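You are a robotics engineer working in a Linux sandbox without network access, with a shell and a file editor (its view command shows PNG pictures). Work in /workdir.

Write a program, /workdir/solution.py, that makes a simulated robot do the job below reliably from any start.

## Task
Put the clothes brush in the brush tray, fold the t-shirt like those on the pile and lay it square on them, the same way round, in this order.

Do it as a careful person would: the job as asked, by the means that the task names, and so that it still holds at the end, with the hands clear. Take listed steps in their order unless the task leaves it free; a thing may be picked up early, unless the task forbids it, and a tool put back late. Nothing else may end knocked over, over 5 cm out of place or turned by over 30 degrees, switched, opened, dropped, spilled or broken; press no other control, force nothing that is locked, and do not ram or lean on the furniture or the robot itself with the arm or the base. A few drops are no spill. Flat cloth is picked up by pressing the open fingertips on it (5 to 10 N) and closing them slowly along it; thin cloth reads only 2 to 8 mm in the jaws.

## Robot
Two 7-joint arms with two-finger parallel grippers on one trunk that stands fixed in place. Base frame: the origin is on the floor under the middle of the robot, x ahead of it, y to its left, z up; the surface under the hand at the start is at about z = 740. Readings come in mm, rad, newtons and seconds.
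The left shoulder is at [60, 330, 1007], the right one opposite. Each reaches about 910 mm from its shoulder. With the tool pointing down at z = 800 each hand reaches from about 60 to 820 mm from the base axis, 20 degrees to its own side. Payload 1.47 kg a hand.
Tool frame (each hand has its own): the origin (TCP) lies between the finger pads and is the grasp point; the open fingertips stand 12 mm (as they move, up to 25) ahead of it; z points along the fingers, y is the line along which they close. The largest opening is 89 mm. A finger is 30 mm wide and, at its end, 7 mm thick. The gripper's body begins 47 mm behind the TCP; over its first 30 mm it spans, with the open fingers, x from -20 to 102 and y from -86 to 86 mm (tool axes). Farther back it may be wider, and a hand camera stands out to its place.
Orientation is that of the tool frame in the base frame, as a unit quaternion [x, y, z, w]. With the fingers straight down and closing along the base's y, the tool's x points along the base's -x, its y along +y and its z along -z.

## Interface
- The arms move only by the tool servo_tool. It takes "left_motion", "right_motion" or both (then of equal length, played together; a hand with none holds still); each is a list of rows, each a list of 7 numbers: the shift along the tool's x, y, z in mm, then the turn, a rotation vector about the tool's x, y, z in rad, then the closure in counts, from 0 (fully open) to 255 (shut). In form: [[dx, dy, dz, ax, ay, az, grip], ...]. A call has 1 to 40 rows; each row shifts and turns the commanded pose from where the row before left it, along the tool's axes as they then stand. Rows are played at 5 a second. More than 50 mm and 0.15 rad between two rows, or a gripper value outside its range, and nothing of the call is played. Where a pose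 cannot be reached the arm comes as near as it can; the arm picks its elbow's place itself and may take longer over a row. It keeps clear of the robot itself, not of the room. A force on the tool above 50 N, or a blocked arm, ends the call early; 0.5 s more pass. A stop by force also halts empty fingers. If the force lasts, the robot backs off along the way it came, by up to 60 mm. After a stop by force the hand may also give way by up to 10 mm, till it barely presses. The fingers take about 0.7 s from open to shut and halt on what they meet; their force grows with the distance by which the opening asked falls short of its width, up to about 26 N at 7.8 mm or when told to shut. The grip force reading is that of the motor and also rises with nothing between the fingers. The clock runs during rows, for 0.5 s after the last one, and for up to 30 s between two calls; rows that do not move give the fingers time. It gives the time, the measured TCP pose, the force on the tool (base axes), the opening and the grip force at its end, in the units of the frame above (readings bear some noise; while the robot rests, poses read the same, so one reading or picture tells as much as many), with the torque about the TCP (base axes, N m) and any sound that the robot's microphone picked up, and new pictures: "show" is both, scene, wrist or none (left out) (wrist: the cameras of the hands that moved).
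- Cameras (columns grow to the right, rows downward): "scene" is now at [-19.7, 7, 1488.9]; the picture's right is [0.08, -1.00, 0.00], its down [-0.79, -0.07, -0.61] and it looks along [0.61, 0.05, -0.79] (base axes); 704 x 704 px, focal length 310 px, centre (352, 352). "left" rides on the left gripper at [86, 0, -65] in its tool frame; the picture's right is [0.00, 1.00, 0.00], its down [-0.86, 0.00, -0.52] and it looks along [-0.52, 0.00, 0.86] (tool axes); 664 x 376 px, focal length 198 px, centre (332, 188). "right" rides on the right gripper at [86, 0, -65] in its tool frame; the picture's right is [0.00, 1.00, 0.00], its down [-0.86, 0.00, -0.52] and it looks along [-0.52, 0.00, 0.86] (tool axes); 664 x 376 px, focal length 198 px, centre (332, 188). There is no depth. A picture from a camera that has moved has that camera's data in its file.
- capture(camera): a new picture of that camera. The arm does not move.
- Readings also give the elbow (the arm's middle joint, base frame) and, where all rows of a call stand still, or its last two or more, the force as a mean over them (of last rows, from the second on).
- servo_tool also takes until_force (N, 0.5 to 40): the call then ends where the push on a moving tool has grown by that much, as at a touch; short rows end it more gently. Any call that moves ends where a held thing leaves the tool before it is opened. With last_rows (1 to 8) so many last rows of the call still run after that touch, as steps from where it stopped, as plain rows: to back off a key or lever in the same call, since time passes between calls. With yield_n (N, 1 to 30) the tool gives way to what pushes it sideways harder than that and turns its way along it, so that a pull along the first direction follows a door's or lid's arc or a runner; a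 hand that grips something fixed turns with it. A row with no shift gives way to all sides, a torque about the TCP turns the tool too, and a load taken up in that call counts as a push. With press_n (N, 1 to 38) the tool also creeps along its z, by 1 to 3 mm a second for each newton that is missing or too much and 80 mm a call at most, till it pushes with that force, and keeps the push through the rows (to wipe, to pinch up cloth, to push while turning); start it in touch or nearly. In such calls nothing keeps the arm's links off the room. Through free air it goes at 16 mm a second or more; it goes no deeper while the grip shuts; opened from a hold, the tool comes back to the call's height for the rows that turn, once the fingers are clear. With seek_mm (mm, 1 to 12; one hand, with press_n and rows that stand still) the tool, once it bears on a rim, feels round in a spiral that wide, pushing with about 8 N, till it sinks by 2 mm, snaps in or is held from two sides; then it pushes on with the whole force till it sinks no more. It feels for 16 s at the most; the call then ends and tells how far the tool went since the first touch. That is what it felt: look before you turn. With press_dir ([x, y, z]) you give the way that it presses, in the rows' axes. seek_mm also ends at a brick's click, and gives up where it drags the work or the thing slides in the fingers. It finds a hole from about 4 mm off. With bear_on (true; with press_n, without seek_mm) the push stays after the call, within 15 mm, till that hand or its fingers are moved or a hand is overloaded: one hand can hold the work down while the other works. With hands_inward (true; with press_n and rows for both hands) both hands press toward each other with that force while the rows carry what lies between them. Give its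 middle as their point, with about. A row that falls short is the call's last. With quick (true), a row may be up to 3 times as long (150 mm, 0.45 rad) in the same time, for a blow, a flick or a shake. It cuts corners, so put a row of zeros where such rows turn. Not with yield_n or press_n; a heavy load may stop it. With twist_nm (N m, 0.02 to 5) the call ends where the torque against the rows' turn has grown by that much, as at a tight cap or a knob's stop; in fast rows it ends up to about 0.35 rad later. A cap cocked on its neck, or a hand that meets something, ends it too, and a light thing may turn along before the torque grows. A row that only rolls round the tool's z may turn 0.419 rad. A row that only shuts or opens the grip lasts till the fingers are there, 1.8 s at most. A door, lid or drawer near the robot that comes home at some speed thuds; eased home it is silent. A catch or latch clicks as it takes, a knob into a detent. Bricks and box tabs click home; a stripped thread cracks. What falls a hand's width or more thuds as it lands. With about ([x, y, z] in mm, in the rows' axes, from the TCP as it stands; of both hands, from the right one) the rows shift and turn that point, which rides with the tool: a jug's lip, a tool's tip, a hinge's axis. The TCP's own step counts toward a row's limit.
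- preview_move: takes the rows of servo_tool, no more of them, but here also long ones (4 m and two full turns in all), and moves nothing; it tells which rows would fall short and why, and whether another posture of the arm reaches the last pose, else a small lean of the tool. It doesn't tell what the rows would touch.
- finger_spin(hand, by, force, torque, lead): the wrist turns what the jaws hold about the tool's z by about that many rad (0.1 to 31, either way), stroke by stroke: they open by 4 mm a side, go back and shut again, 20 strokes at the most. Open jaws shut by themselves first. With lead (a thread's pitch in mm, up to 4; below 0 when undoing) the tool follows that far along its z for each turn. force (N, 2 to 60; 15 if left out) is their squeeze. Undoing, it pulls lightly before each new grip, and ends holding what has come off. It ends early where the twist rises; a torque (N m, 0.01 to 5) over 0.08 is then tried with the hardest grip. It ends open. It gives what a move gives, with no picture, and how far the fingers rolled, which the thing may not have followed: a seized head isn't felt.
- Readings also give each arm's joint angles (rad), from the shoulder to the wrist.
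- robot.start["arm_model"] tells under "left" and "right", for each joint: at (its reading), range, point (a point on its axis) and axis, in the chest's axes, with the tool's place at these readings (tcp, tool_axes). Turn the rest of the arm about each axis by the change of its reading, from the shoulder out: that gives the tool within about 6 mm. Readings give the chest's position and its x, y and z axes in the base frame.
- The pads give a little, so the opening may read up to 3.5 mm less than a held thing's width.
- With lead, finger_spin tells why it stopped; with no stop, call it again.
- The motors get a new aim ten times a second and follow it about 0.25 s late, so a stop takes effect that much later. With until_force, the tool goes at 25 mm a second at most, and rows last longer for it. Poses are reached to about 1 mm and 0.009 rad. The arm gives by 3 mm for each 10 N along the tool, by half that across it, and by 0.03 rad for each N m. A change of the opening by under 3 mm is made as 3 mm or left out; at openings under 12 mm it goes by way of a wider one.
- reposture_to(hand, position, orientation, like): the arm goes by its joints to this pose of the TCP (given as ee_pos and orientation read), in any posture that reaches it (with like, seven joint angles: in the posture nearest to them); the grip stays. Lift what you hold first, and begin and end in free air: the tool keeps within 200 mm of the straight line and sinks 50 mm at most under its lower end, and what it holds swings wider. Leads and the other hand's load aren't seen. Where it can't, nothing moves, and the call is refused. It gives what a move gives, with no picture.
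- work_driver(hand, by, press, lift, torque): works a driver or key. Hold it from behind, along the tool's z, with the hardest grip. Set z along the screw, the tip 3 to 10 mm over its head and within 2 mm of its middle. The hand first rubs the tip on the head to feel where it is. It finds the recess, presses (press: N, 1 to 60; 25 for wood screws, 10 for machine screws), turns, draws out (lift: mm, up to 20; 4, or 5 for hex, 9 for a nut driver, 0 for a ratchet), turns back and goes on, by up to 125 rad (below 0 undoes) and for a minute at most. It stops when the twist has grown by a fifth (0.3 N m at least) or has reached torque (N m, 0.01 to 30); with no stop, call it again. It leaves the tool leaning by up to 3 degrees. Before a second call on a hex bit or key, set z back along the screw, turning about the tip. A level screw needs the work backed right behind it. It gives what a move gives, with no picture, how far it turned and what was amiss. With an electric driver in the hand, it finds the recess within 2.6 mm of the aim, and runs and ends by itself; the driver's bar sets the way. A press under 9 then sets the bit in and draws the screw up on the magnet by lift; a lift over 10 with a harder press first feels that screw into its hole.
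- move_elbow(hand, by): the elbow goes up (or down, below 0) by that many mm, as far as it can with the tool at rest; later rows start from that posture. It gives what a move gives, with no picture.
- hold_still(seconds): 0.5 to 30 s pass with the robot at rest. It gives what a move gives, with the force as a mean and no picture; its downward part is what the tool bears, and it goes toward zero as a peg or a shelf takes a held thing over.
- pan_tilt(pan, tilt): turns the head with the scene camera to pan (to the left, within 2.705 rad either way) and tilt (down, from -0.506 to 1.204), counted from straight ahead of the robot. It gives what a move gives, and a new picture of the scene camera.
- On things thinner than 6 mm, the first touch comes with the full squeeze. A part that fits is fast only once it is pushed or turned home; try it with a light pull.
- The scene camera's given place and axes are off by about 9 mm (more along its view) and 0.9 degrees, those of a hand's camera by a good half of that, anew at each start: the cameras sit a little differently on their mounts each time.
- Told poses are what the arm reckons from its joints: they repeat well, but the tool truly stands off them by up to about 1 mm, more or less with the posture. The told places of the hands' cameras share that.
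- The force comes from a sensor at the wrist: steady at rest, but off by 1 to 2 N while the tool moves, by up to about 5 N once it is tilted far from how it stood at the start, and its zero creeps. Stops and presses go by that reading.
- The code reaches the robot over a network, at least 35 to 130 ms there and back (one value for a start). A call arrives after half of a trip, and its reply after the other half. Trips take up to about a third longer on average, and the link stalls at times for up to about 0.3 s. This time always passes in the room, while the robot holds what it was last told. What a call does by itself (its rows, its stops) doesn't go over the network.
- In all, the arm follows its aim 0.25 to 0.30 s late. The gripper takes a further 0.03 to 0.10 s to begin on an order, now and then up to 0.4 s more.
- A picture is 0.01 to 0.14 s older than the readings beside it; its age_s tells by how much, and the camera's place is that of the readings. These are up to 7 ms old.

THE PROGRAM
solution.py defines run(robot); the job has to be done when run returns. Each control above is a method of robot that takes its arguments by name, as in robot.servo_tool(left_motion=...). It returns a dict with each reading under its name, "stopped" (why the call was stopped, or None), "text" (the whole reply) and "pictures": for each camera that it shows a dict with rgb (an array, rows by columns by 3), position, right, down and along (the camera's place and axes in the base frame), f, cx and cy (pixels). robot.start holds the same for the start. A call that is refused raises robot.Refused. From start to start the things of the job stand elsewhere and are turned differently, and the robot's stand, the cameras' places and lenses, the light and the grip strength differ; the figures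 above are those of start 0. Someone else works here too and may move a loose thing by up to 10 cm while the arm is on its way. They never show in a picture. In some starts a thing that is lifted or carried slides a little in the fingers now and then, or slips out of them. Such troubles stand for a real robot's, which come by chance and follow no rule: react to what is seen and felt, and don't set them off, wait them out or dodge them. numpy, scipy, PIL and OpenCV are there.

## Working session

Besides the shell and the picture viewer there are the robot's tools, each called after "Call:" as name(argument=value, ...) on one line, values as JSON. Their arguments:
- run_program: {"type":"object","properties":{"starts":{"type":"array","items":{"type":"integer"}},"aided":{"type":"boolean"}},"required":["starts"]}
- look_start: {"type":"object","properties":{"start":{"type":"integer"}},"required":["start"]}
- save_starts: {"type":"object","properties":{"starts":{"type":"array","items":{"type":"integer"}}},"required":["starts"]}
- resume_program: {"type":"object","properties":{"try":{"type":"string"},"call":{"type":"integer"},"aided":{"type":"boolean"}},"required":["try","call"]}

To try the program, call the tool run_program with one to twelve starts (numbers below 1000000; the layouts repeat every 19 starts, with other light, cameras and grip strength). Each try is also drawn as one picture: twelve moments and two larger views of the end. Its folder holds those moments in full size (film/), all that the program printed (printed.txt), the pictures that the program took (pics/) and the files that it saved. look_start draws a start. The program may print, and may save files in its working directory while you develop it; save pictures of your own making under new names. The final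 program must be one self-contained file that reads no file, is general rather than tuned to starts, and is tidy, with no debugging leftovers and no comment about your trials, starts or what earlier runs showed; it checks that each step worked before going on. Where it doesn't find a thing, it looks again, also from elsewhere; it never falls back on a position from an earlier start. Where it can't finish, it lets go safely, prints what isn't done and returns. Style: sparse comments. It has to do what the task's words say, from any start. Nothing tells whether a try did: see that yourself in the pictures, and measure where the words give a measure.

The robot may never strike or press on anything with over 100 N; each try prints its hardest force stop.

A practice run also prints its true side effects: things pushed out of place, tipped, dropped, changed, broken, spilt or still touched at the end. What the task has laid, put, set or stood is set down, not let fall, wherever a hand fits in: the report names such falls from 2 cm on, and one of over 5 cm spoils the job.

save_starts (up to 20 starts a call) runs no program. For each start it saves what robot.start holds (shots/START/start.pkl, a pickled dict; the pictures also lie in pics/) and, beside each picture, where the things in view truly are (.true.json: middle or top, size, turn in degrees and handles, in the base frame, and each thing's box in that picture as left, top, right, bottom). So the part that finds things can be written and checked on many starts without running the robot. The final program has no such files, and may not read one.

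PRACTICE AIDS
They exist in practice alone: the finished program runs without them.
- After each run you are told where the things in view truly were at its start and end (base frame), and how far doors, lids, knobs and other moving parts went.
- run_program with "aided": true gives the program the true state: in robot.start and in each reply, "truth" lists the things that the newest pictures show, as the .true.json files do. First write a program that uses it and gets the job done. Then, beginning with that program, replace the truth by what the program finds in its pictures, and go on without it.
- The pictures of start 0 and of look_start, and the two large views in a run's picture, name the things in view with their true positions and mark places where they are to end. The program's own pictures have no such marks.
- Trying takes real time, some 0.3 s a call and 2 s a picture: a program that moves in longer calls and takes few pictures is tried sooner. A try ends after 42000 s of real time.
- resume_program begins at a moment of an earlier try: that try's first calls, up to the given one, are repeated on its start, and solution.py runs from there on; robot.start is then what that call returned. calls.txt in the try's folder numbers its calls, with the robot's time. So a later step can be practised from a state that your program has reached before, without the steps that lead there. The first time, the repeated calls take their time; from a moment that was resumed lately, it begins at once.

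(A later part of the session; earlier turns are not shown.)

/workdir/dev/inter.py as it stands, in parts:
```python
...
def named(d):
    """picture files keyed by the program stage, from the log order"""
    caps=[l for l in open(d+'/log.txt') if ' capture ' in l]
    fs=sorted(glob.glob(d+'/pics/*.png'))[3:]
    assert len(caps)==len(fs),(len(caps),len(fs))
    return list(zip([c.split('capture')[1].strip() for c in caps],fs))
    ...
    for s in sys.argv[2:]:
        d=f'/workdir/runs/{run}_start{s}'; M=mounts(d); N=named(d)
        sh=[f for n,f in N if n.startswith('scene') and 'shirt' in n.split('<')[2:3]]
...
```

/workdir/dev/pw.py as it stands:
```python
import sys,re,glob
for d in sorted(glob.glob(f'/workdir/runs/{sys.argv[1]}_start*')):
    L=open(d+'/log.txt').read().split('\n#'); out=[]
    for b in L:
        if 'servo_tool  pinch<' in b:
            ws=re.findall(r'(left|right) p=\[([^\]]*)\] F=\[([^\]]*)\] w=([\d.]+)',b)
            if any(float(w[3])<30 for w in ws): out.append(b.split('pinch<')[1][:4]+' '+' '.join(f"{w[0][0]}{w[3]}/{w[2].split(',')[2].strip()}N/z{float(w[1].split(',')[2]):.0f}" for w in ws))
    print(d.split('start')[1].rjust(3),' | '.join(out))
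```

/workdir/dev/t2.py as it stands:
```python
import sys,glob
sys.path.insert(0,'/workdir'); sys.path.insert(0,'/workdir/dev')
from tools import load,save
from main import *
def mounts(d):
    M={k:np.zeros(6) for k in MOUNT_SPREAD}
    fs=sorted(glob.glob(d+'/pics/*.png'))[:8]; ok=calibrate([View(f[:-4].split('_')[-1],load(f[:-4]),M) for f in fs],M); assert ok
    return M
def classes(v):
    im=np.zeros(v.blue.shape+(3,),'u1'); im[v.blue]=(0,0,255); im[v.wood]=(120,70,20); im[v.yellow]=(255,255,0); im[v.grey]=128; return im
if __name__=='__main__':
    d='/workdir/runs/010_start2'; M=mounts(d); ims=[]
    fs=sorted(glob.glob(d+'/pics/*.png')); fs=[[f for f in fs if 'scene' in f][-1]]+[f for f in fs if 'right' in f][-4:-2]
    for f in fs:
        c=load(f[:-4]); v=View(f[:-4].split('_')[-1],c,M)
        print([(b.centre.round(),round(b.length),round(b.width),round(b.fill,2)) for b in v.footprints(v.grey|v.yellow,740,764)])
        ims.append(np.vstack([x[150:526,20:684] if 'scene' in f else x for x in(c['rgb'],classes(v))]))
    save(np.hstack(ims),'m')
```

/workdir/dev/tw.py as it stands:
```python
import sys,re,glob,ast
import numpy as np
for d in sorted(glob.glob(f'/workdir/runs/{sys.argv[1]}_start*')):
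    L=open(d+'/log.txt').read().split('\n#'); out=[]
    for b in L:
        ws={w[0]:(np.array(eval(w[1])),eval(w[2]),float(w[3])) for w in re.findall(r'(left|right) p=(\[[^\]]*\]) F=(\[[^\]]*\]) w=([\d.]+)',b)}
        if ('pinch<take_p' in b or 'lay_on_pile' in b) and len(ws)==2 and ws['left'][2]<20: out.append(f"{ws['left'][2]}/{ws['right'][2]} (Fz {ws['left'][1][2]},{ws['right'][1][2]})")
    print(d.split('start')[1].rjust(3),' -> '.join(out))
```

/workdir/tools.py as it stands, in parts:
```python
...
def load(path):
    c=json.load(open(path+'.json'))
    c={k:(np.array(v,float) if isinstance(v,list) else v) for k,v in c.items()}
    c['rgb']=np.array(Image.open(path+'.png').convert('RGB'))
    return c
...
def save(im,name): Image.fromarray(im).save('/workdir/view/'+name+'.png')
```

Call:
run_program(starts=[1,2,3,6,11,16,0,4,7,14,9,13], aided=true)

```text
start 1: the program ran to its end; ended at 326 s after 161 calls; force stops 0; side effects: none; picture: runs/013_start1/film.png
truly, at the start (base frame, mm): clothes brush middle [485.0, 525.0, 756.0], turned 12.0 degrees; brush tray top [700.0, -373.0, 744.0], turned -84.0 degrees; blue t-shirt middle [565.0, 120.0, 742.0], its own corners (two of the hem, then the upper outer ends) [[198.0, -129.0, 742.0], [198.0, 369.0, 742.0], [748.0, 482.0, 741.0], [747.0, -242.0, 741.0]], the middle of its top edge [878.0, 120.0, 742.0], 100% lying open; folded blue t-shirt middle [390.0, -369.0, 769.0], turned -89.0 degrees; folded blue t-shirt middle [396.0, -365.0, 749.0], turned -92.0 degrees; brush tray middle [700.0, -373.0, 752.0], turned -84.0 degrees
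truly, at the end (base frame, mm): clothes brush middle [703.0, -372.0, 760.0], turned -84.0 degrees; brush tray top [700.0, -373.0, 744.0], turned -84.0 degrees; blue t-shirt middle [367.0, -371.0, 795.0], its own corners (two of the hem, then the upper outer ends) [[493.0, -309.0, 789.0], [494.0, -449.0, 789.0], [445.0, -355.0, 784.0], [465.0, -379.0, 794.0]], the middle of its top edge [562.0, -385.0, 781.0], 30% lying open; folded blue t-shirt middle [390.0, -369.0, 769.0], turned -89.0 degrees; folded blue t-shirt middle [396.0, -365.0, 749.0], turned -92.0 degrees; brush tray middle [700.0, -373.0, 752.0], turned -84.0 degrees
Edges beyond those of the pile (collar, fold, left, right): 9, 13, 3, 5 mm
Done: the brush is in the tray and the folded shirt lies on the pile.

start 2: the program ran to its end; ended at 328 s after 161 calls; force stops 0; side effects: none; picture: runs/013_start2/film.png
truly, at the start (base frame, mm): clothes brush middle [437.0, 474.0, 756.0], turned 0.0 degrees; brush tray top [742.0, -330.0, 744.0], turned -100.0 degrees; blue t-shirt middle [565.0, 170.0, 742.0], its own corners (two of the hem, then the upper outer ends) [[198.0, -79.0, 742.0], [198.0, 419.0, 742.0], [748.0, 532.0, 741.0], [747.0, -192.0, 741.0]], the middle of its top edge [878.0, 170.0, 742.0], 100% lying open; folded blue t-shirt middle [393.0, -332.0, 769.0], turned -87.0 degrees; folded blue t-shirt middle [397.0, -325.0, 749.0], turned -90.0 degrees
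truly, at the end (base frame, mm): clothes brush middle [743.0, -329.0, 760.0], turned -100.0 degrees; brush tray top [742.0, -330.0, 744.0], turned -100.0 degrees; blue t-shirt middle [368.0, -328.0, 793.0], its own corners (two of the hem, then the upper outer ends) [[489.0, -229.0, 790.0], [504.0, -401.0, 788.0], [439.0, -327.0, 792.0], [467.0, -324.0, 786.0]], the middle of its top edge [563.0, -323.0, 781.0], 30% lying open; folded blue t-shirt middle [393.0, -332.0, 769.0], turned -87.0 degrees; folded blue t-shirt middle [397.0, -325.0, 749.0], turned -90.0 degrees; brush tray middle [742.0, -330.0, 752.0], turned -100.0 degrees
Edges beyond those of the pile (collar, fold, left, right): 2, 14, 5, -2 mm
Done: the brush is in the tray and the folded shirt lies on the pile.

start 3: the program ran to its end; ended at 340 s after 161 calls; force stops 0; side effects: none; picture: runs/013_start3/film.png
truly, at the start (base frame, mm): clothes brush middle [351.0, 616.0, 756.0], turned 147.0 degrees; brush tray top [742.0, -282.0, 744.0], turned -53.0 degrees; blue t-shirt middle [565.0, 220.0, 742.0], its own corners (two of the hem, then the upper outer ends) [[198.0, -29.0, 742.0], [198.0, 469.0, 742.0], [748.0, 582.0, 741.0], [747.0, -142.0, 741.0]], the middle of its top edge [878.0, 220.0, 742.0], 100% lying open; folded blue t-shirt middle [391.0, -272.0, 769.0], turned -89.0 degrees; folded blue t-shirt middle [397.0, -268.0, 749.0], turned -91.0 degrees
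truly, at the end (base frame, mm): clothes brush middle [744.0, -282.0, 760.0], turned 127.0 degrees; brush tray top [742.0, -282.0, 744.0], turned -53.0 degrees; blue t-shirt middle [371.0, -277.0, 792.0], its own corners (two of the hem, then the upper outer ends) [[506.0, -181.0, 783.0], [496.0, -370.0, 787.0], [451.0, -260.0, 785.0], [472.0, -293.0, 797.0]], the middle of its top edge [565.0, -296.0, 781.0], 31% lying open; folded blue t-shirt middle [391.0, -272.0, 769.0], turned -89.0 degrees; folded blue t-shirt middle [397.0, -268.0, 749.0], turned -91.0 degrees; brush tray middle [742.0, -282.0, 752.0], turned -53.0 degrees
Edges beyond those of the pile (collar, fold, left, right): 9, 15, 4, 16 mm
Done: the brush is in the tray and the folded shirt lies on the pile.

start 6: the program ran to its end; ended at 327 s after 161 calls; force stops 0; side effects: none; picture: runs/013_start6/film.png
truly, at the start (base frame, mm): clothes brush middle [326.0, 409.0, 756.0], turned 1.0 degrees; brush tray top [760.0, -391.0, 744.0], turned -64.0 degrees; blue t-shirt middle [565.0, 120.0, 742.0], its own corners (two of the hem, then the upper outer ends) [[198.0, -129.0, 742.0], [198.0, 369.0, 742.0], [748.0, 482.0, 741.0], [747.0, -242.0, 741.0]], the middle of its top edge [878.0, 120.0, 742.0], 100% lying open; folded blue t-shirt middle [391.0, -375.0, 769.0], turned -89.0 degrees; folded blue t-shirt middle [397.0, -370.0, 749.0], turned -91.0 degrees
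truly, at the end (base frame, mm): clothes brush middle [762.0, -389.0, 760.0], turned -63.0 degrees; brush tray top [760.0, -391.0, 744.0], turned -64.0 degrees; blue t-shirt middle [367.0, -381.0, 793.0], its own corners (two of the hem, then the upper outer ends) [[494.0, -313.0, 788.0], [488.0, -460.0, 784.0], [428.0, -332.0, 786.0], [474.0, -420.0, 804.0]], the middle of its top edge [564.0, -410.0, 781.0], 30% lying open; folded blue t-shirt middle [391.0, -375.0, 769.0], turned -89.0 degrees; folded blue t-shirt middle [397.0, -370.0, 749.0], turned -91.0 degrees; brush tray middle [760.0, -391.0, 752.0], turned -64.0 degrees
Edges beyond those of the pile (collar, fold, left, right): 11, 15, -5, 10 mm
Done: the brush is in the tray and the folded shirt lies on the pile.

start 11: the program ran to its end; ended at 332 s after 161 calls; force stops 0; side effects: none; picture: runs/013_start11/film.png
truly, at the start (base frame, mm): clothes brush middle [540.0, 541.0, 756.0], turned -121.0 degrees; brush tray top [697.0, -428.0, 744.0], turned -75.0 degrees; blue t-shirt middle [565.0, 70.0, 742.0], its own corners (two of the hem, then the upper outer ends) [[198.0, -179.0, 742.0], [198.0, 319.0, 742.0], [748.0, 432.0, 741.0], [747.0, -292.0, 741.0]], the middle of its top edge [878.0, 70.0, 742.0], 100% lying open; folded blue t-shirt middle [391.0, -422.0, 769.0], turned -89.0 degrees; folded blue t-shirt middle [397.0, -418.0, 749.0], turned -91.0 degrees
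truly, at the end (base frame, mm): clothes brush middle [699.0, -428.0, 760.0], turned 104.0 degrees; brush tray top [697.0, -428.0, 744.0], turned -75.0 degrees; blue t-shirt middle [376.0, -425.0, 792.0], its own corners (two of the hem, then the upper outer ends) [[506.0, -334.0, 789.0], [484.0, -526.0, 790.0], [475.0, -434.0, 785.0], [475.0, -437.0, 804.0]], the middle of its top edge [570.0, -432.0, 781.0], 31% lying open; folded blue t-shirt middle [391.0, -422.0, 769.0], turned -89.0 degrees; folded blue t-shirt middle [397.0, -418.0, 749.0], turned -91.0 degrees; brush tray middle [697.0, -428.0, 752.0], turned -75.0 degrees
Edges beyond those of the pile (collar, fold, left, right): 11, 7, 2, 10 mm
Done: the brush is in the tray and the folded shirt lies on the pile.

start 16: the program ran to its end; ended at 332 s after 161 calls; force stops 0; side effects: none; picture: runs/013_start16/film.png
truly, at the start (base frame, mm): clothes brush middle [539.0, 575.0, 756.0], turned 21.0 degrees; brush tray top [721.0, -397.0, 744.0], turned -83.0 degrees; blue t-shirt middle [565.0, 170.0, 742.0], its own corners (two of the hem, then the upper outer ends) [[198.0, -79.0, 742.0], [198.0, 419.0, 742.0], [748.0, 532.0, 741.0], [747.0, -192.0, 741.0]], the middle of its top edge [878.0, 170.0, 742.0], 100% lying open; folded blue t-shirt middle [391.0, -322.0, 769.0], turned -89.0 degrees; folded blue t-shirt middle [397.0, -318.0, 749.0], turned -91.0 degrees
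truly, at the end (base frame, mm): clothes brush middle [725.0, -399.0, 760.0], turned -83.0 degrees; brush tray top [721.0, -397.0, 744.0], turned -83.0 degrees; blue t-shirt middle [369.0, -330.0, 793.0], its own corners (two of the hem, then the upper outer ends) [[495.0, -201.0, 785.0], [498.0, -416.0, 781.0], [444.0, -317.0, 785.0], [468.0, -360.0, 793.0]], the middle of its top edge [563.0, -357.0, 781.0], 32% lying open; folded blue t-shirt middle [391.0, -322.0, 769.0], turned -89.0 degrees; folded blue t-shirt middle [397.0, -318.0, 749.0], turned -91.0 degrees; brush tray middle [721.0, -397.0, 752.0], turned -83.0 degrees
Edges beyond those of the pile (collar, fold, left, right): 11, 16, 11, 18 mm
Done: the brush is in the tray and the folded shirt lies on the pile.

start 0: the program ran to its end; ended at 330 s after 161 calls; force stops 0; side effects: none; picture: runs/013_start0/film.png
truly, at the start (base frame, mm): clothes brush middle [340.0, 405.0, 756.0], turned -20.0 degrees; brush tray top [703.0, -500.0, 744.0], turned -79.0 degrees; blue t-shirt middle [565.0, 70.0, 742.0], its own corners (two of the hem, then the upper outer ends) [[198.0, -179.0, 742.0], [198.0, 319.0, 742.0], [748.0, 432.0, 741.0], [747.0, -292.0, 741.0]], the middle of its top edge [878.0, 70.0, 742.0], 100% lying open; folded blue t-shirt middle [391.0, -422.0, 769.0], turned -89.0 degrees; folded blue t-shirt middle [397.0, -418.0, 749.0], turned -91.0 degrees
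truly, at the end (base frame, mm): clothes brush middle [706.0, -501.0, 760.0], turned -79.0 degrees; brush tray top [703.0, -500.0, 744.0], turned -79.0 degrees; blue t-shirt middle [371.0, -425.0, 794.0], its own corners (two of the hem, then the upper outer ends) [[496.0, -350.0, 784.0], [494.0, -504.0, 790.0], [446.0, -413.0, 784.0], [481.0, -416.0, 790.0]], the middle of its top edge [561.0, -436.0, 781.0], 29% lying open; folded blue t-shirt middle [391.0, -422.0, 769.0], turned -89.0 degrees; folded blue t-shirt middle [397.0, -418.0, 749.0], turned -91.0 degrees; brush tray middle [703.0, -500.0, 752.0], turned -79.0 degrees
Edges beyond those of the pile (collar, fold, left, right): 7, 8, 1, 9 mm
Done: the brush is in the tray and the folded shirt lies on the pile.

start 4: the program ran to its end; ended at 325 s after 161 calls; force stops 0; side effects: none; picture: runs/013_start4/film.png
truly, at the start (base frame, mm): clothes brush middle [405.0, 485.0, 756.0], turned 151.0 degrees; brush tray top [740.0, -472.0, 744.0], turned -86.0 degrees; blue t-shirt middle [565.0, 70.0, 742.0], its own corners (two of the hem, then the upper outer ends) [[198.0, -179.0, 742.0], [198.0, 319.0, 742.0], [748.0, 432.0, 741.0], [747.0, -292.0, 741.0]], the middle of its top edge [878.0, 70.0, 742.0], 100% lying open; folded blue t-shirt middle [389.0, -421.0, 769.0], turned -90.0 degrees; folded blue t-shirt middle [394.0, -418.0, 749.0], turned -93.0 degrees
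truly, at the end (base frame, mm): clothes brush middle [742.0, -472.0, 760.0], turned 95.0 degrees; brush tray top [740.0, -472.0, 744.0], turned -86.0 degrees; blue t-shirt middle [362.0, -429.0, 793.0], its own corners (two of the hem, then the upper outer ends) [[478.0, -316.0, 784.0], [478.0, -532.0, 783.0], [447.0, -412.0, 785.0], [459.0, -454.0, 796.0]], the middle of its top edge [562.0, -443.0, 781.0], 31% lying open; folded blue t-shirt middle [389.0, -421.0, 769.0], turned -90.0 degrees; folded blue t-shirt middle [394.0, -418.0, 749.0], turned -93.0 degrees; brush tray middle [740.0, -472.0, 752.0], turned -86.0 degrees
Edges beyond those of the pile (collar, fold, left, right): 9, 19, 2, 16 mm
Done: the brush is in the tray and the folded shirt lies on the pile.

start 7: the program ran to its end; ended at 336 s after 161 calls; force stops 0; side effects: none; picture: runs/013_start7/film.png
truly, at the start (base frame, mm): clothes brush middle [429.0, 494.0, 756.0], turned 49.0 degrees; brush tray top [687.0, -448.0, 744.0], turned -90.0 degrees; blue t-shirt middle [565.0, 70.0, 742.0], its own corners (two of the hem, then the upper outer ends) [[198.0, -179.0, 742.0], [198.0, 319.0, 742.0], [748.0, 432.0, 741.0], [747.0, -292.0, 741.0]], the middle of its top edge [878.0, 70.0, 742.0], 100% lying open; folded blue t-shirt middle [391.0, -422.0, 769.0], turned -89.0 degrees; folded blue t-shirt middle [397.0, -418.0, 749.0], turned -91.0 degrees
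truly, at the end (base frame, mm): clothes brush middle [689.0, -448.0, 760.0], turned -90.0 degrees; brush tray top [687.0, -448.0, 744.0], turned -90.0 degrees; blue t-shirt middle [369.0, -423.0, 794.0], its own corners (two of the hem, then the upper outer ends) [[489.0, -349.0, 789.0], [494.0, -517.0, 787.0], [441.0, -401.0, 796.0], [470.0, -445.0, 801.0]], the middle of its top edge [562.0, -429.0, 781.0], 30% lying open; folded blue t-shirt middle [391.0, -422.0, 769.0], turned -89.0 degrees; folded blue t-shirt middle [397.0, -418.0, 749.0], turned -91.0 degrees; brush tray middle [687.0, -448.0, 752.0], turned -90.0 degrees
Edges beyond those of the pile (collar, fold, left, right): 4, 11, 2, 6 mm
Done: the brush is in the tray and the folded shirt lies on the pile.

start 14: the program ran to its end; ended at 328 s after 161 calls; force stops 0; side effects: none; picture: runs/013_start14/film.png
truly, at the start (base frame, mm): clothes brush middle [353.0, 587.0, 756.0], turned 2.0 degrees; brush tray top [742.0, -323.0, 744.0], turned -114.0 degrees; blue t-shirt middle [565.0, 220.0, 742.0], its own corners (two of the hem, then the upper outer ends) [[198.0, -29.0, 742.0], [198.0, 469.0, 742.0], [748.0, 582.0, 741.0], [747.0, -142.0, 741.0]], the middle of its top edge [878.0, 220.0, 742.0], 100% lying open; folded blue t-shirt middle [388.0, -267.0, 769.0], turned -89.0 degrees; folded blue t-shirt middle [393.0, -264.0, 749.0], turned -92.0 degrees
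truly, at the end (base frame, mm): clothes brush middle [743.0, -324.0, 760.0], turned -114.0 degrees; brush tray top [742.0, -323.0, 744.0], turned -114.0 degrees; blue t-shirt middle [377.0, -269.0, 792.0], its own corners (two of the hem, then the upper outer ends) [[509.0, -149.0, 784.0], [505.0, -367.0, 787.0], [458.0, -256.0, 785.0], [487.0, -292.0, 792.0]], the middle of its top edge [565.0, -293.0, 782.0], 30% lying open; folded blue t-shirt middle [388.0, -267.0, 769.0], turned -89.0 degrees; folded blue t-shirt middle [393.0, -264.0, 749.0], turned -92.0 degrees; brush tray middle [742.0, -323.0, 752.0], turned -114.0 degrees
Edges beyond those of the pile (collar, fold, left, right): 5, 5, 11, 13 mm
Done: the brush is in the tray and the folded shirt lies on the pile.

start 9: the program ran to its end; ended at 330 s after 161 calls; force stops 0; side effects: none; picture: runs/013_start9/film.png
truly, at the start (base frame, mm): clothes brush middle [416.0, 485.0, 756.0], turned 19.0 degrees; brush tray top [732.0, -372.0, 744.0], turned -111.0 degrees; blue t-shirt middle [565.0, 170.0, 742.0], its own corners (two of the hem, then the upper outer ends) [[198.0, -79.0, 742.0], [198.0, 419.0, 742.0], [748.0, 532.0, 741.0], [747.0, -192.0, 741.0]], the middle of its top edge [878.0, 170.0, 742.0], 100% lying open; folded blue t-shirt middle [391.0, -322.0, 769.0], turned -89.0 degrees; folded blue t-shirt middle [397.0, -318.0, 749.0], turned -91.0 degrees
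truly, at the end (base frame, mm): clothes brush middle [734.0, -372.0, 760.0], turned -111.0 degrees; brush tray top [732.0, -372.0, 744.0], turned -111.0 degrees; blue t-shirt middle [370.0, -328.0, 796.0], its own corners (two of the hem, then the upper outer ends) [[494.0, -227.0, 781.0], [457.0, -394.0, 786.0], [468.0, -295.0, 780.0], [473.0, -365.0, 791.0]], the middle of its top edge [565.0, -352.0, 781.0], 29% lying open; folded blue t-shirt middle [391.0, -322.0, 769.0], turned -89.0 degrees; folded blue t-shirt middle [397.0, -318.0, 749.0], turned -91.0 degrees; brush tray middle [732.0, -372.0, 752.0], turned -111.0 degrees
Edges beyond those of the pile (collar, fold, left, right): 13, 16, -5, 12 mm
Done: the brush is in the tray and the folded shirt lies on the pile.

start 13: the program ran to its end; ended at 337 s after 161 calls; force stops 0; side effects: none; picture: runs/013_start13/film.png
truly, at the start (base frame, mm): clothes brush middle [338.0, 502.0, 756.0], turned 176.0 degrees; brush tray top [708.0, -484.0, 744.0], turned -84.0 degrees; blue t-shirt middle [565.0, 70.0, 742.0], its own corners (two of the hem, then the upper outer ends) [[198.0, -179.0, 742.0], [198.0, 319.0, 742.0], [748.0, 432.0, 741.0], [747.0, -292.0, 741.0]], the middle of its top edge [878.0, 70.0, 742.0], 100% lying open; folded blue t-shirt middle [391.0, -422.0, 769.0], turned -89.0 degrees; folded blue t-shirt middle [397.0, -418.0, 749.0], turned -91.0 degrees
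truly, at the end (base frame, mm): clothes brush middle [706.0, -483.0, 760.0], turned 96.0 degrees; brush tray top [708.0, -484.0, 744.0], turned -84.0 degrees; blue t-shirt middle [371.0, -422.0, 793.0], its own corners (two of the hem, then the upper outer ends) [[504.0, -321.0, 784.0], [481.0, -513.0, 791.0], [467.0, -421.0, 794.0], [484.0, -408.0, 799.0]], the middle of its top edge [564.0, -439.0, 781.0], 31% lying open; folded blue t-shirt middle [391.0, -422.0, 769.0], turned -89.0 degrees; folded blue t-shirt middle [397.0, -418.0, 749.0], turned -91.0 degrees; brush tray middle [708.0, -484.0, 752.0], turned -84.0 degrees
Edges beyond those of the pile (collar, fold, left, right): 12, 11, 13, 8 mm
Done: the brush is in the tray and the folded shirt lies on the pile.
```

```bash
cd /workdir/dev; python pw.py 013; python tw.py 013; python hem.py 013; z=797 python final.py 013 1 2 3 6 11 16 0 4 7 14 9 13
```

```text
  0 fold l4.3/5.6N/z768 r4.0/5.8N/z770 | fold l3.6/5.5N/z770 r4.3/5.6N/z770 | brin l6.8/5.9N/z769 r5.6/6.0N/z769 | take l7.9/6.9N/z775 r8.5/6.6N/z774
  1 fold l4.3/5.9N/z767 r3.6/5.6N/z770 | fold l4.8/5.9N/z770 r4.3/6.5N/z769 | brin l6.8/5.7N/z768 r6.5/5.7N/z769 | take l8.8/6.7N/z775 r8.8/6.5N/z774
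 11 fold l3.9/5.3N/z767 r3.9/5.6N/z769 | fold l3.7/5.5N/z770 r3.9/6.8N/z768 | brin l6.9/5.5N/z769 r7.1/6.6N/z768 | take l7.1/6.6N/z774 r8.1/6.4N/z774
 13 fold l4.4/7.1N/z767 r4.1/6.6N/z769 | fold l3.6/5.8N/z769 r4.1/5.7N/z768 | brin l4.8/5.8N/z769 r4.1/7.7N/z769 | take l7.1/7.5N/z774 r8.0/6.5N/z774
 14 fold l4.4/4.7N/z767 r4.1/6.9N/z769 | fold l3.1/5.6N/z769 r4.1/5.2N/z768 | brin l6.5/5.3N/z768 r5.1/6.4N/z768 | take l7.5/6.5N/z774 r7.5/6.6N/z774
 16 fold l4.4/5.7N/z767 r4.0/6.0N/z769 | fold l3.6/5.9N/z770 r4.0/6.7N/z768 | brin l6.4/6.1N/z769 r6.4/6.5N/z768 | take l6.8/7.4N/z774 r8.0/7.7N/z774
  2 fold l4.3/6.3N/z767 r3.6/6.3N/z769 | fold l4.3/6.1N/z769 r4.1/6.6N/z768 | brin l6.7/5.1N/z768 r5.3/6.7N/z768 | take l7.7/7.1N/z774 r7.9/7.4N/z775
  3 fold l4.3/7.1N/z767 r3.6/6.8N/z769 | fold l3.6/6.2N/z769 r4.0/4.9N/z769 | brin l4.0/5.9N/z768 r5.5/6.1N/z768 | take l7.2/7.4N/z774 r8.4/6.4N/z774
  4 fold l4.3/6.9N/z767 r3.5/6.6N/z768 | fold l3.5/5.9N/z769 r4.1/6.8N/z768 | brin l3.2/5.6N/z769 r4.1/6.0N/z769 | take l6.8/6.4N/z774 r7.6/6.7N/z773
  6 fold l4.4/5.6N/z767 r4.0/6.7N/z769 | fold l4.4/6.0N/z769 r4.0/5.9N/z769 | brin l3.2/6.7N/z769 r5.2/3.5N/z769 | take l6.8/6.7N/z774 r8.0/6.4N/z774
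  7 fold l4.4/5.1N/z767 r4.1/5.7N/z770 | fold l3.1/6.5N/z769 r4.1/5.4N/z769 | brin l3.7/4.6N/z768 r7.1/5.9N/z768 | take l7.5/7.7N/z774 r8.5/7.1N/z774
  9 fold l4.4/5.9N/z767 r3.6/7.0N/z769 | fold l3.6/5.5N/z769 r4.1/6.0N/z769 | brin l3.6/6.0N/z768 r4.1/5.7N/z768 | take l6.8/6.7N/z773 r7.1/7.0N/z772
  0 7.9/8.5 (Fz 6.9,6.6) -> 7.6/7.9 (Fz -0.2,-0.6) -> 7.2/7.9 (Fz -0.9,-1.4) -> 6.8/7.6 (Fz 0.7,-0.1)
  1 8.8/8.8 (Fz 6.7,6.5) -> 7.6/7.9 (Fz -0.9,-1.5) -> 7.2/7.9 (Fz 0.2,-1.2) -> 6.8/7.9 (Fz -0.1,0.3)
 11 7.1/8.1 (Fz 6.6,6.4) -> 7.1/8.1 (Fz -0.8,-0.8) -> 6.9/7.6 (Fz -0.6,-0.4) -> 6.4/7.1 (Fz 0.1,-0.3)
 13 7.1/8.0 (Fz 7.5,6.5) -> 6.8/7.7 (Fz -0.7,-0.9) -> 6.5/7.1 (Fz -0.4,-0.7) -> 6.0/7.1 (Fz 0.5,0.3)
 14 7.5/7.5 (Fz 6.5,6.6) -> 6.8/7.5 (Fz -0.9,-0.4) -> 6.5/7.5 (Fz -1.8,-0.2) -> 6.5/7.1 (Fz 0.9,0.8)
 16 6.8/8.0 (Fz 7.4,7.7) -> 6.0/7.6 (Fz -0.7,-1.4) -> 5.2/7.6 (Fz -0.1,-0.7) -> 4.8/7.2 (Fz 0.7,-0.3)
  2 7.7/7.9 (Fz 7.1,7.4) -> 7.2/7.7 (Fz -0.9,-1.0) -> 6.7/7.7 (Fz -0.3,-0.9) -> 6.7/7.2 (Fz 0.3,-0.2)
  3 7.2/8.4 (Fz 7.4,6.4) -> 6.5/7.9 (Fz -0.7,-1.0) -> 5.2/7.6 (Fz -0.4,-0.5) -> 4.8/7.6 (Fz 0.4,-0.8)
  4 6.8/7.6 (Fz 6.4,6.7) -> 6.5/7.3 (Fz -0.3,-0.8) -> 5.9/7.3 (Fz -0.6,0.0) -> 5.7/6.8 (Fz 0.7,-0.2)
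  6 6.8/8.0 (Fz 6.7,6.4) -> 6.4/8.0 (Fz -0.6,-1.6) -> 6.0/7.6 (Fz -0.6,-1.0) -> 5.2/7.6 (Fz 0.4,-0.7)
  7 7.5/8.5 (Fz 7.7,7.1) -> 7.1/7.5 (Fz -1.1,-0.8) -> 6.5/7.5 (Fz -1.3,-0.6) -> 6.5/7.5 (Fz 0.3,0.5)
  9 6.8/7.1 (Fz 6.7,7.0) -> 6.5/7.1 (Fz -0.7,-0.8) -> 6.5/6.8 (Fz -0.9,-0.6) -> 6.5/6.8 (Fz 0.3,0.1)
  0 hemx [194. 195.] R inset 21 flap 93 w 5.6 | L inset 20 flap 103 w 6.8 x 223.1 y -80.4,143.8 | after [682.0, -18.0] [680.0, 60.0] flop R 9 L 0 end y (-89.0, 140.0) neck [708.0, 30.0]
  1 hemx [192. 194.] R inset 33 flap 97 w 6.5 | L inset 32 flap 105 w 6.8 x 220.8 y -72.0,129.5 | after [681.0, -13.0] [684.0, 53.0] flop R 0 L 2 end y (-74.5, 131.0) neck [710.0, 19.0]
 11 hemx [192. 194.] R inset 34 flap 95 w 7.1 | L inset 32 flap 105 w 6.9 x 222.9 y -68.0,139.0 | after [687.0, -17.0] [672.0, 96.0] flop R 17 L 23 end y (-79.5, 131.5) neck [708.0, 38.0]
 13 hemx [194. 196.] R inset 23 flap 96 w 4.1 | L inset 18 flap 105 w 4.8 x 226.0 y -80.1,147.5 | after [677.0, -22.0] [662.0, 102.0] flop R 11 L 45 end y (-92.3, 143.7) neck [708.0, 26.0]
 14 hemx [190. 190.] R inset 47 flap 98 w 5.1 | L inset 45 flap 105 w 6.5 x 218.1 y -21.3,157.8 | after [680.0, 10.0] [683.0, 101.0] flop R 21 L 2 end y (-36.0, 150.3) neck [703.0, 69.0]
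 16 hemx [191. 192.] R inset 47 flap 100 w 6.4 | L inset 45 flap 105 w 6.4 x 220.9 y -60.7,118.1 | after [674.0, -24.0] [681.0, 47.0] flop R 15 L -10 end y (-75.1, 110.4) neck [704.0, 30.0]
  2 hemx [193. 193.] R inset 48 flap 99 w 5.3 | L inset 44 flap 105 w 6.7 x 220.9 y -59.9,118.3 | after [670.0, -26.0] [671.0, 50.0] flop R 15 L -5 end y (-68.5, 115.2) neck [701.0, 25.0]
  3 hemx [190. 191.] R inset 23 flap 97 w 5.5 | L inset 18 flap 103 w 4.0 x 218.2 y -50.2,172.4 | after [680.0, 11.0] [650.0, 157.0] flop R 12 L 71 end y (-57.0, 170.2) neck [704.0, 65.0]
  4 hemx [192. 193.] R inset 20 flap 94 w 4.1 | L inset 21 flap 106 w 3.2 x 223.8 y -81.5,147.2 | after [667.0, -69.0] [675.0, 69.0] flop R 60 L 9 end y (-95.1, 138.6) neck [708.0, 32.0]
  6 hemx [191. 192.] R inset 21 flap 98 w 5.2 | L inset 21 flap 104 w 3.2 x 221.9 y -85.6,143.1 | after [678.0, -30.0] [675.0, 70.0] flop R 17 L 14 end y (-98.5, 135.1) neck [705.0, 28.0]
  7 hemx [193. 195.] R inset 34 flap 99 w 7.1 | L inset 30 flap 102 w 3.7 x 223.4 y -68.8,132.6 | after [677.0, -12.0] [676.0, 70.0] flop R 8 L 9 end y (-81.2, 128.0) neck [709.0, 35.0]
  9 hemx [193. 193.] R inset 32 flap 99 w 4.1 | L inset 31 flap 157 w 3.6 x 216.9 y -73.9,73.6 | after [677.0, -4.0] [613.0, 87.0] flop R -24 L 160 end y (-71.3, 82.0) neck [708.0, 14.0]
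```

View /workdir/view/m.png

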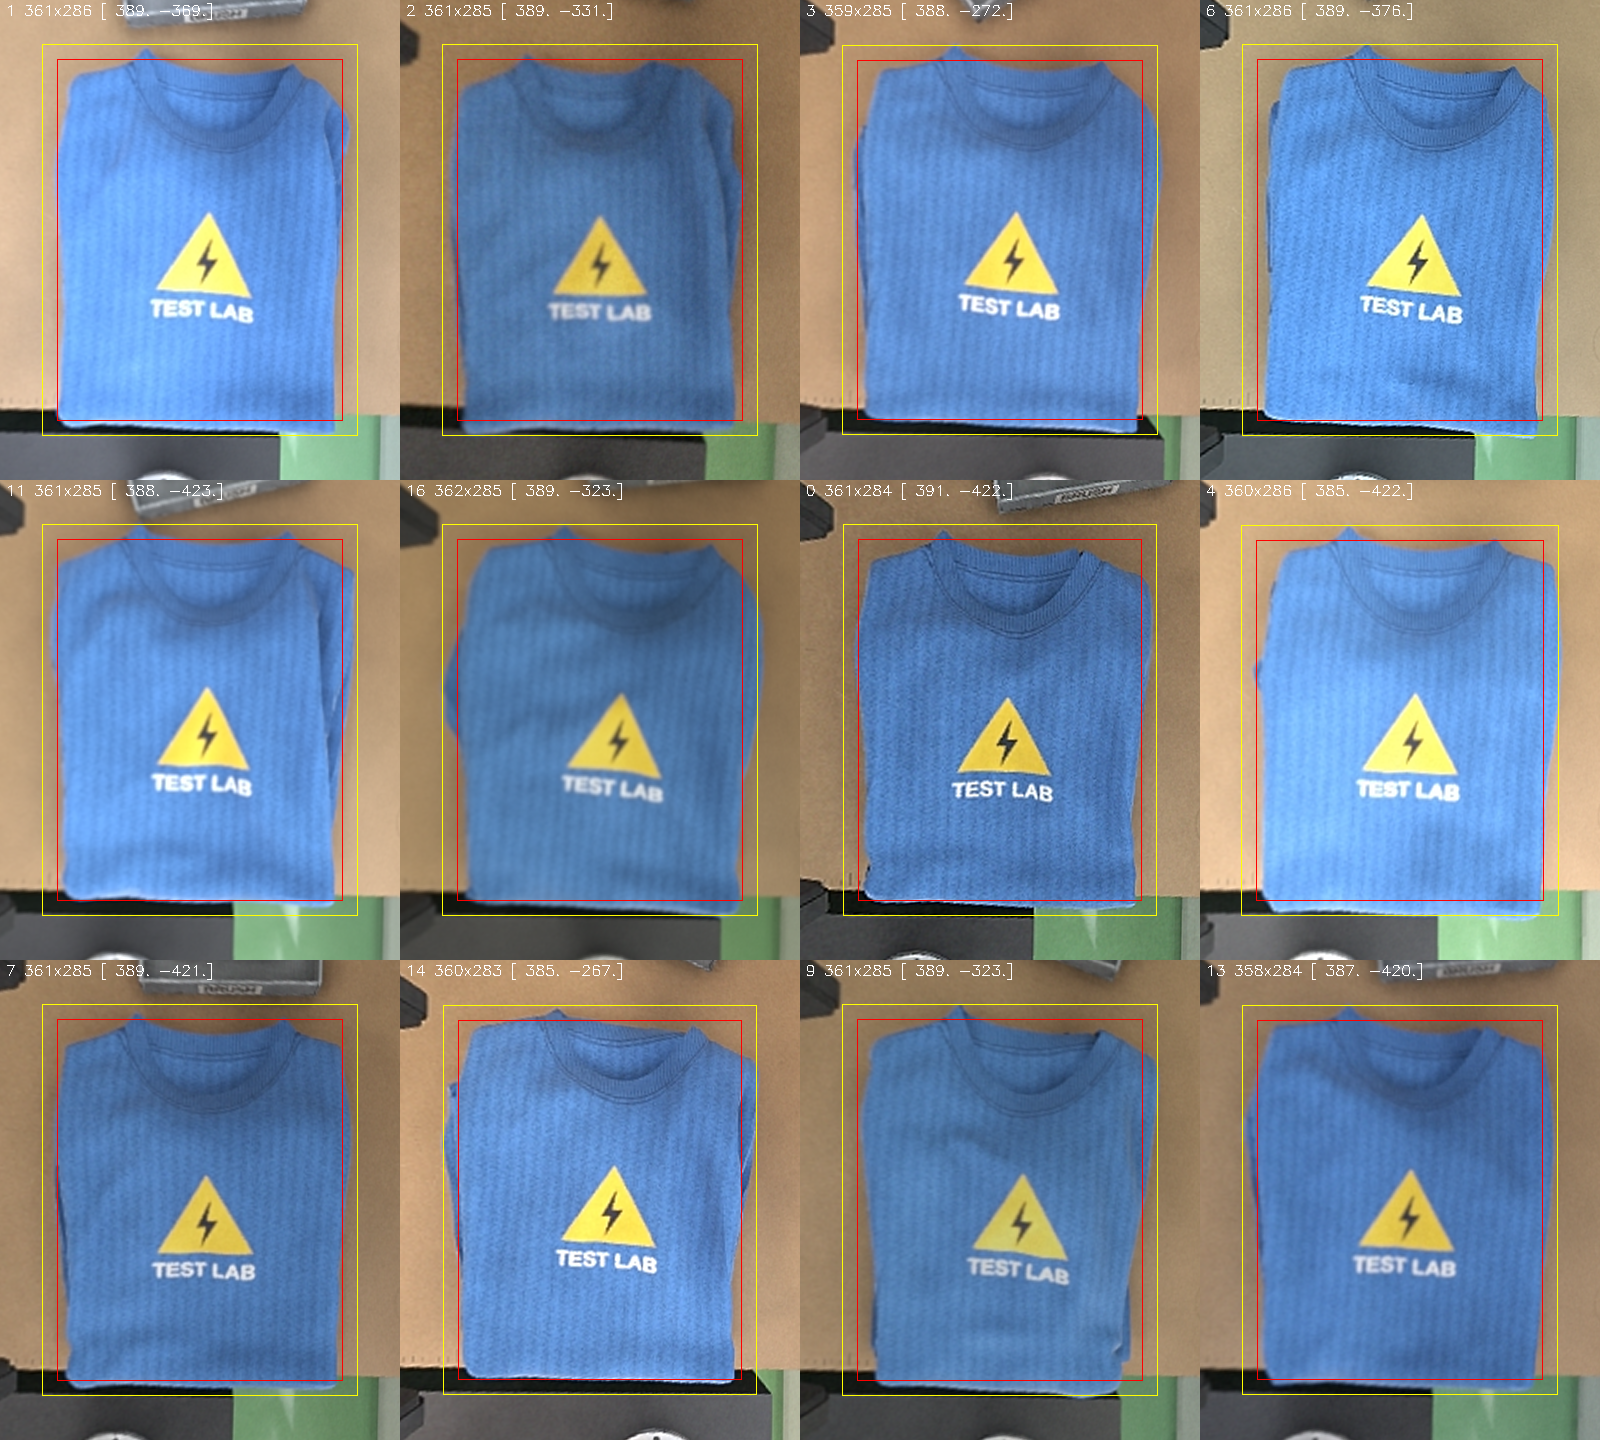

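```bash
cd /workdir/dev; cat > sidev.py <<'EOF'
from inter import *
run=sys.argv[1]; rows=[]
for s in sys.argv[2:]:
    d=f'/workdir/runs/{run}_start{s}'; fs=sorted(glob.glob(d+'/pics/*.png'))[-2:]
    ims=[cv2.resize(load(f[:-4])['rgb'][100:260,130:530],None,fx=2,fy=2,interpolation=cv2.INTER_CUBIC) for f in fs]
    im=np.hstack(ims); cv2.putText(im,s,(5,25),0,.8,(255,0,0),2); rows.append(im)
save(np.vstack(rows),'m')
EOF
python sidev.py 013 1 11 16 14 9
```

```text
(no output)
```

View /workdir/view/m.png

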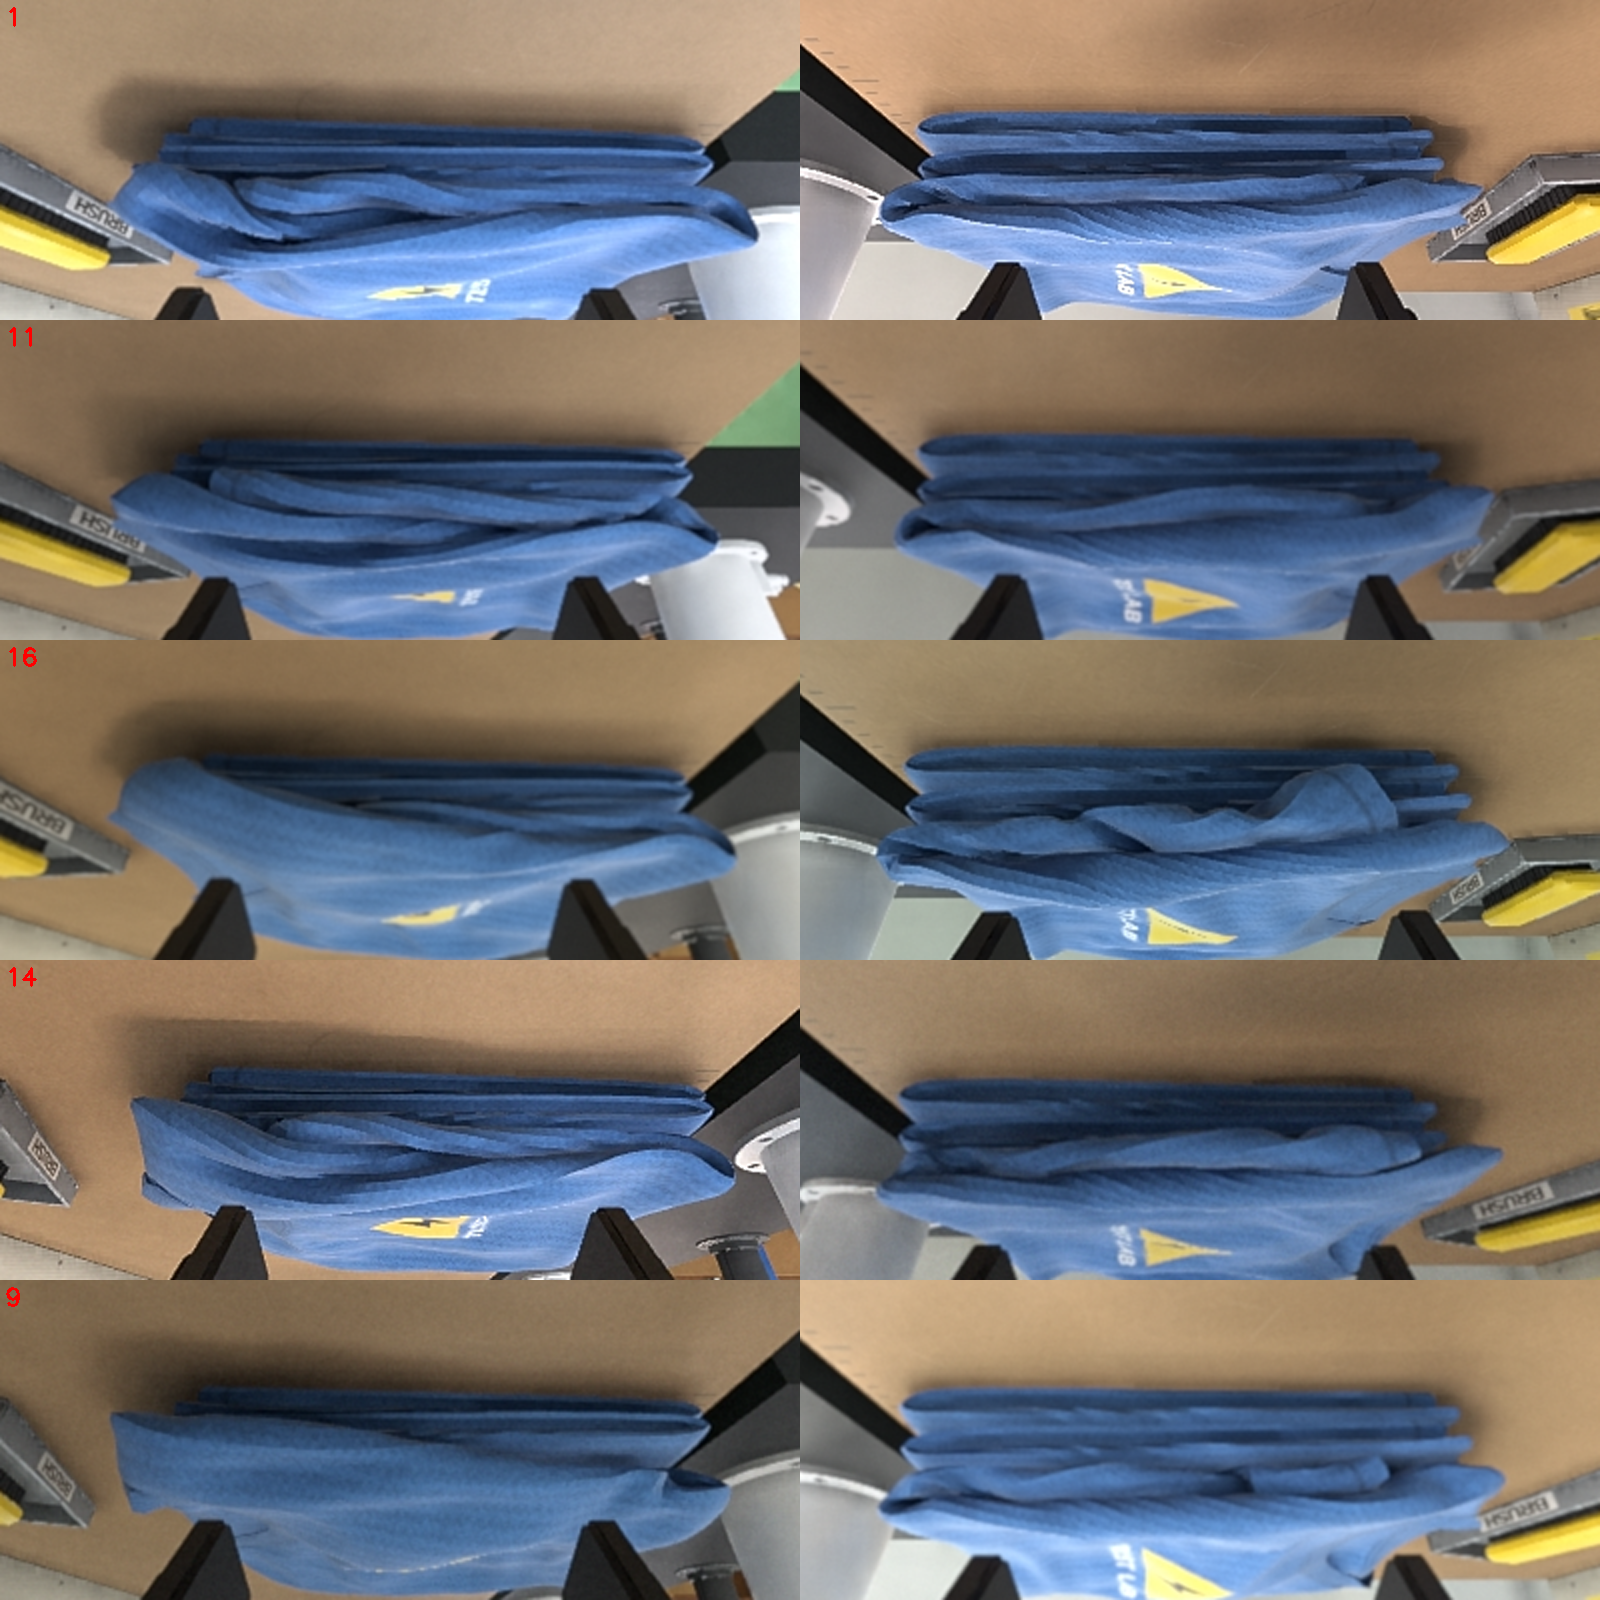

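```bash
cd /workdir/dev; sed -i "s/    assert len(caps)==len(fs),(len(caps),len(fs))/    assert len(caps)==len(fs),(len(caps),len(fs))/" inter.py; python inter.py 013 1 11 16 14 9
```

```text
(no output)
```

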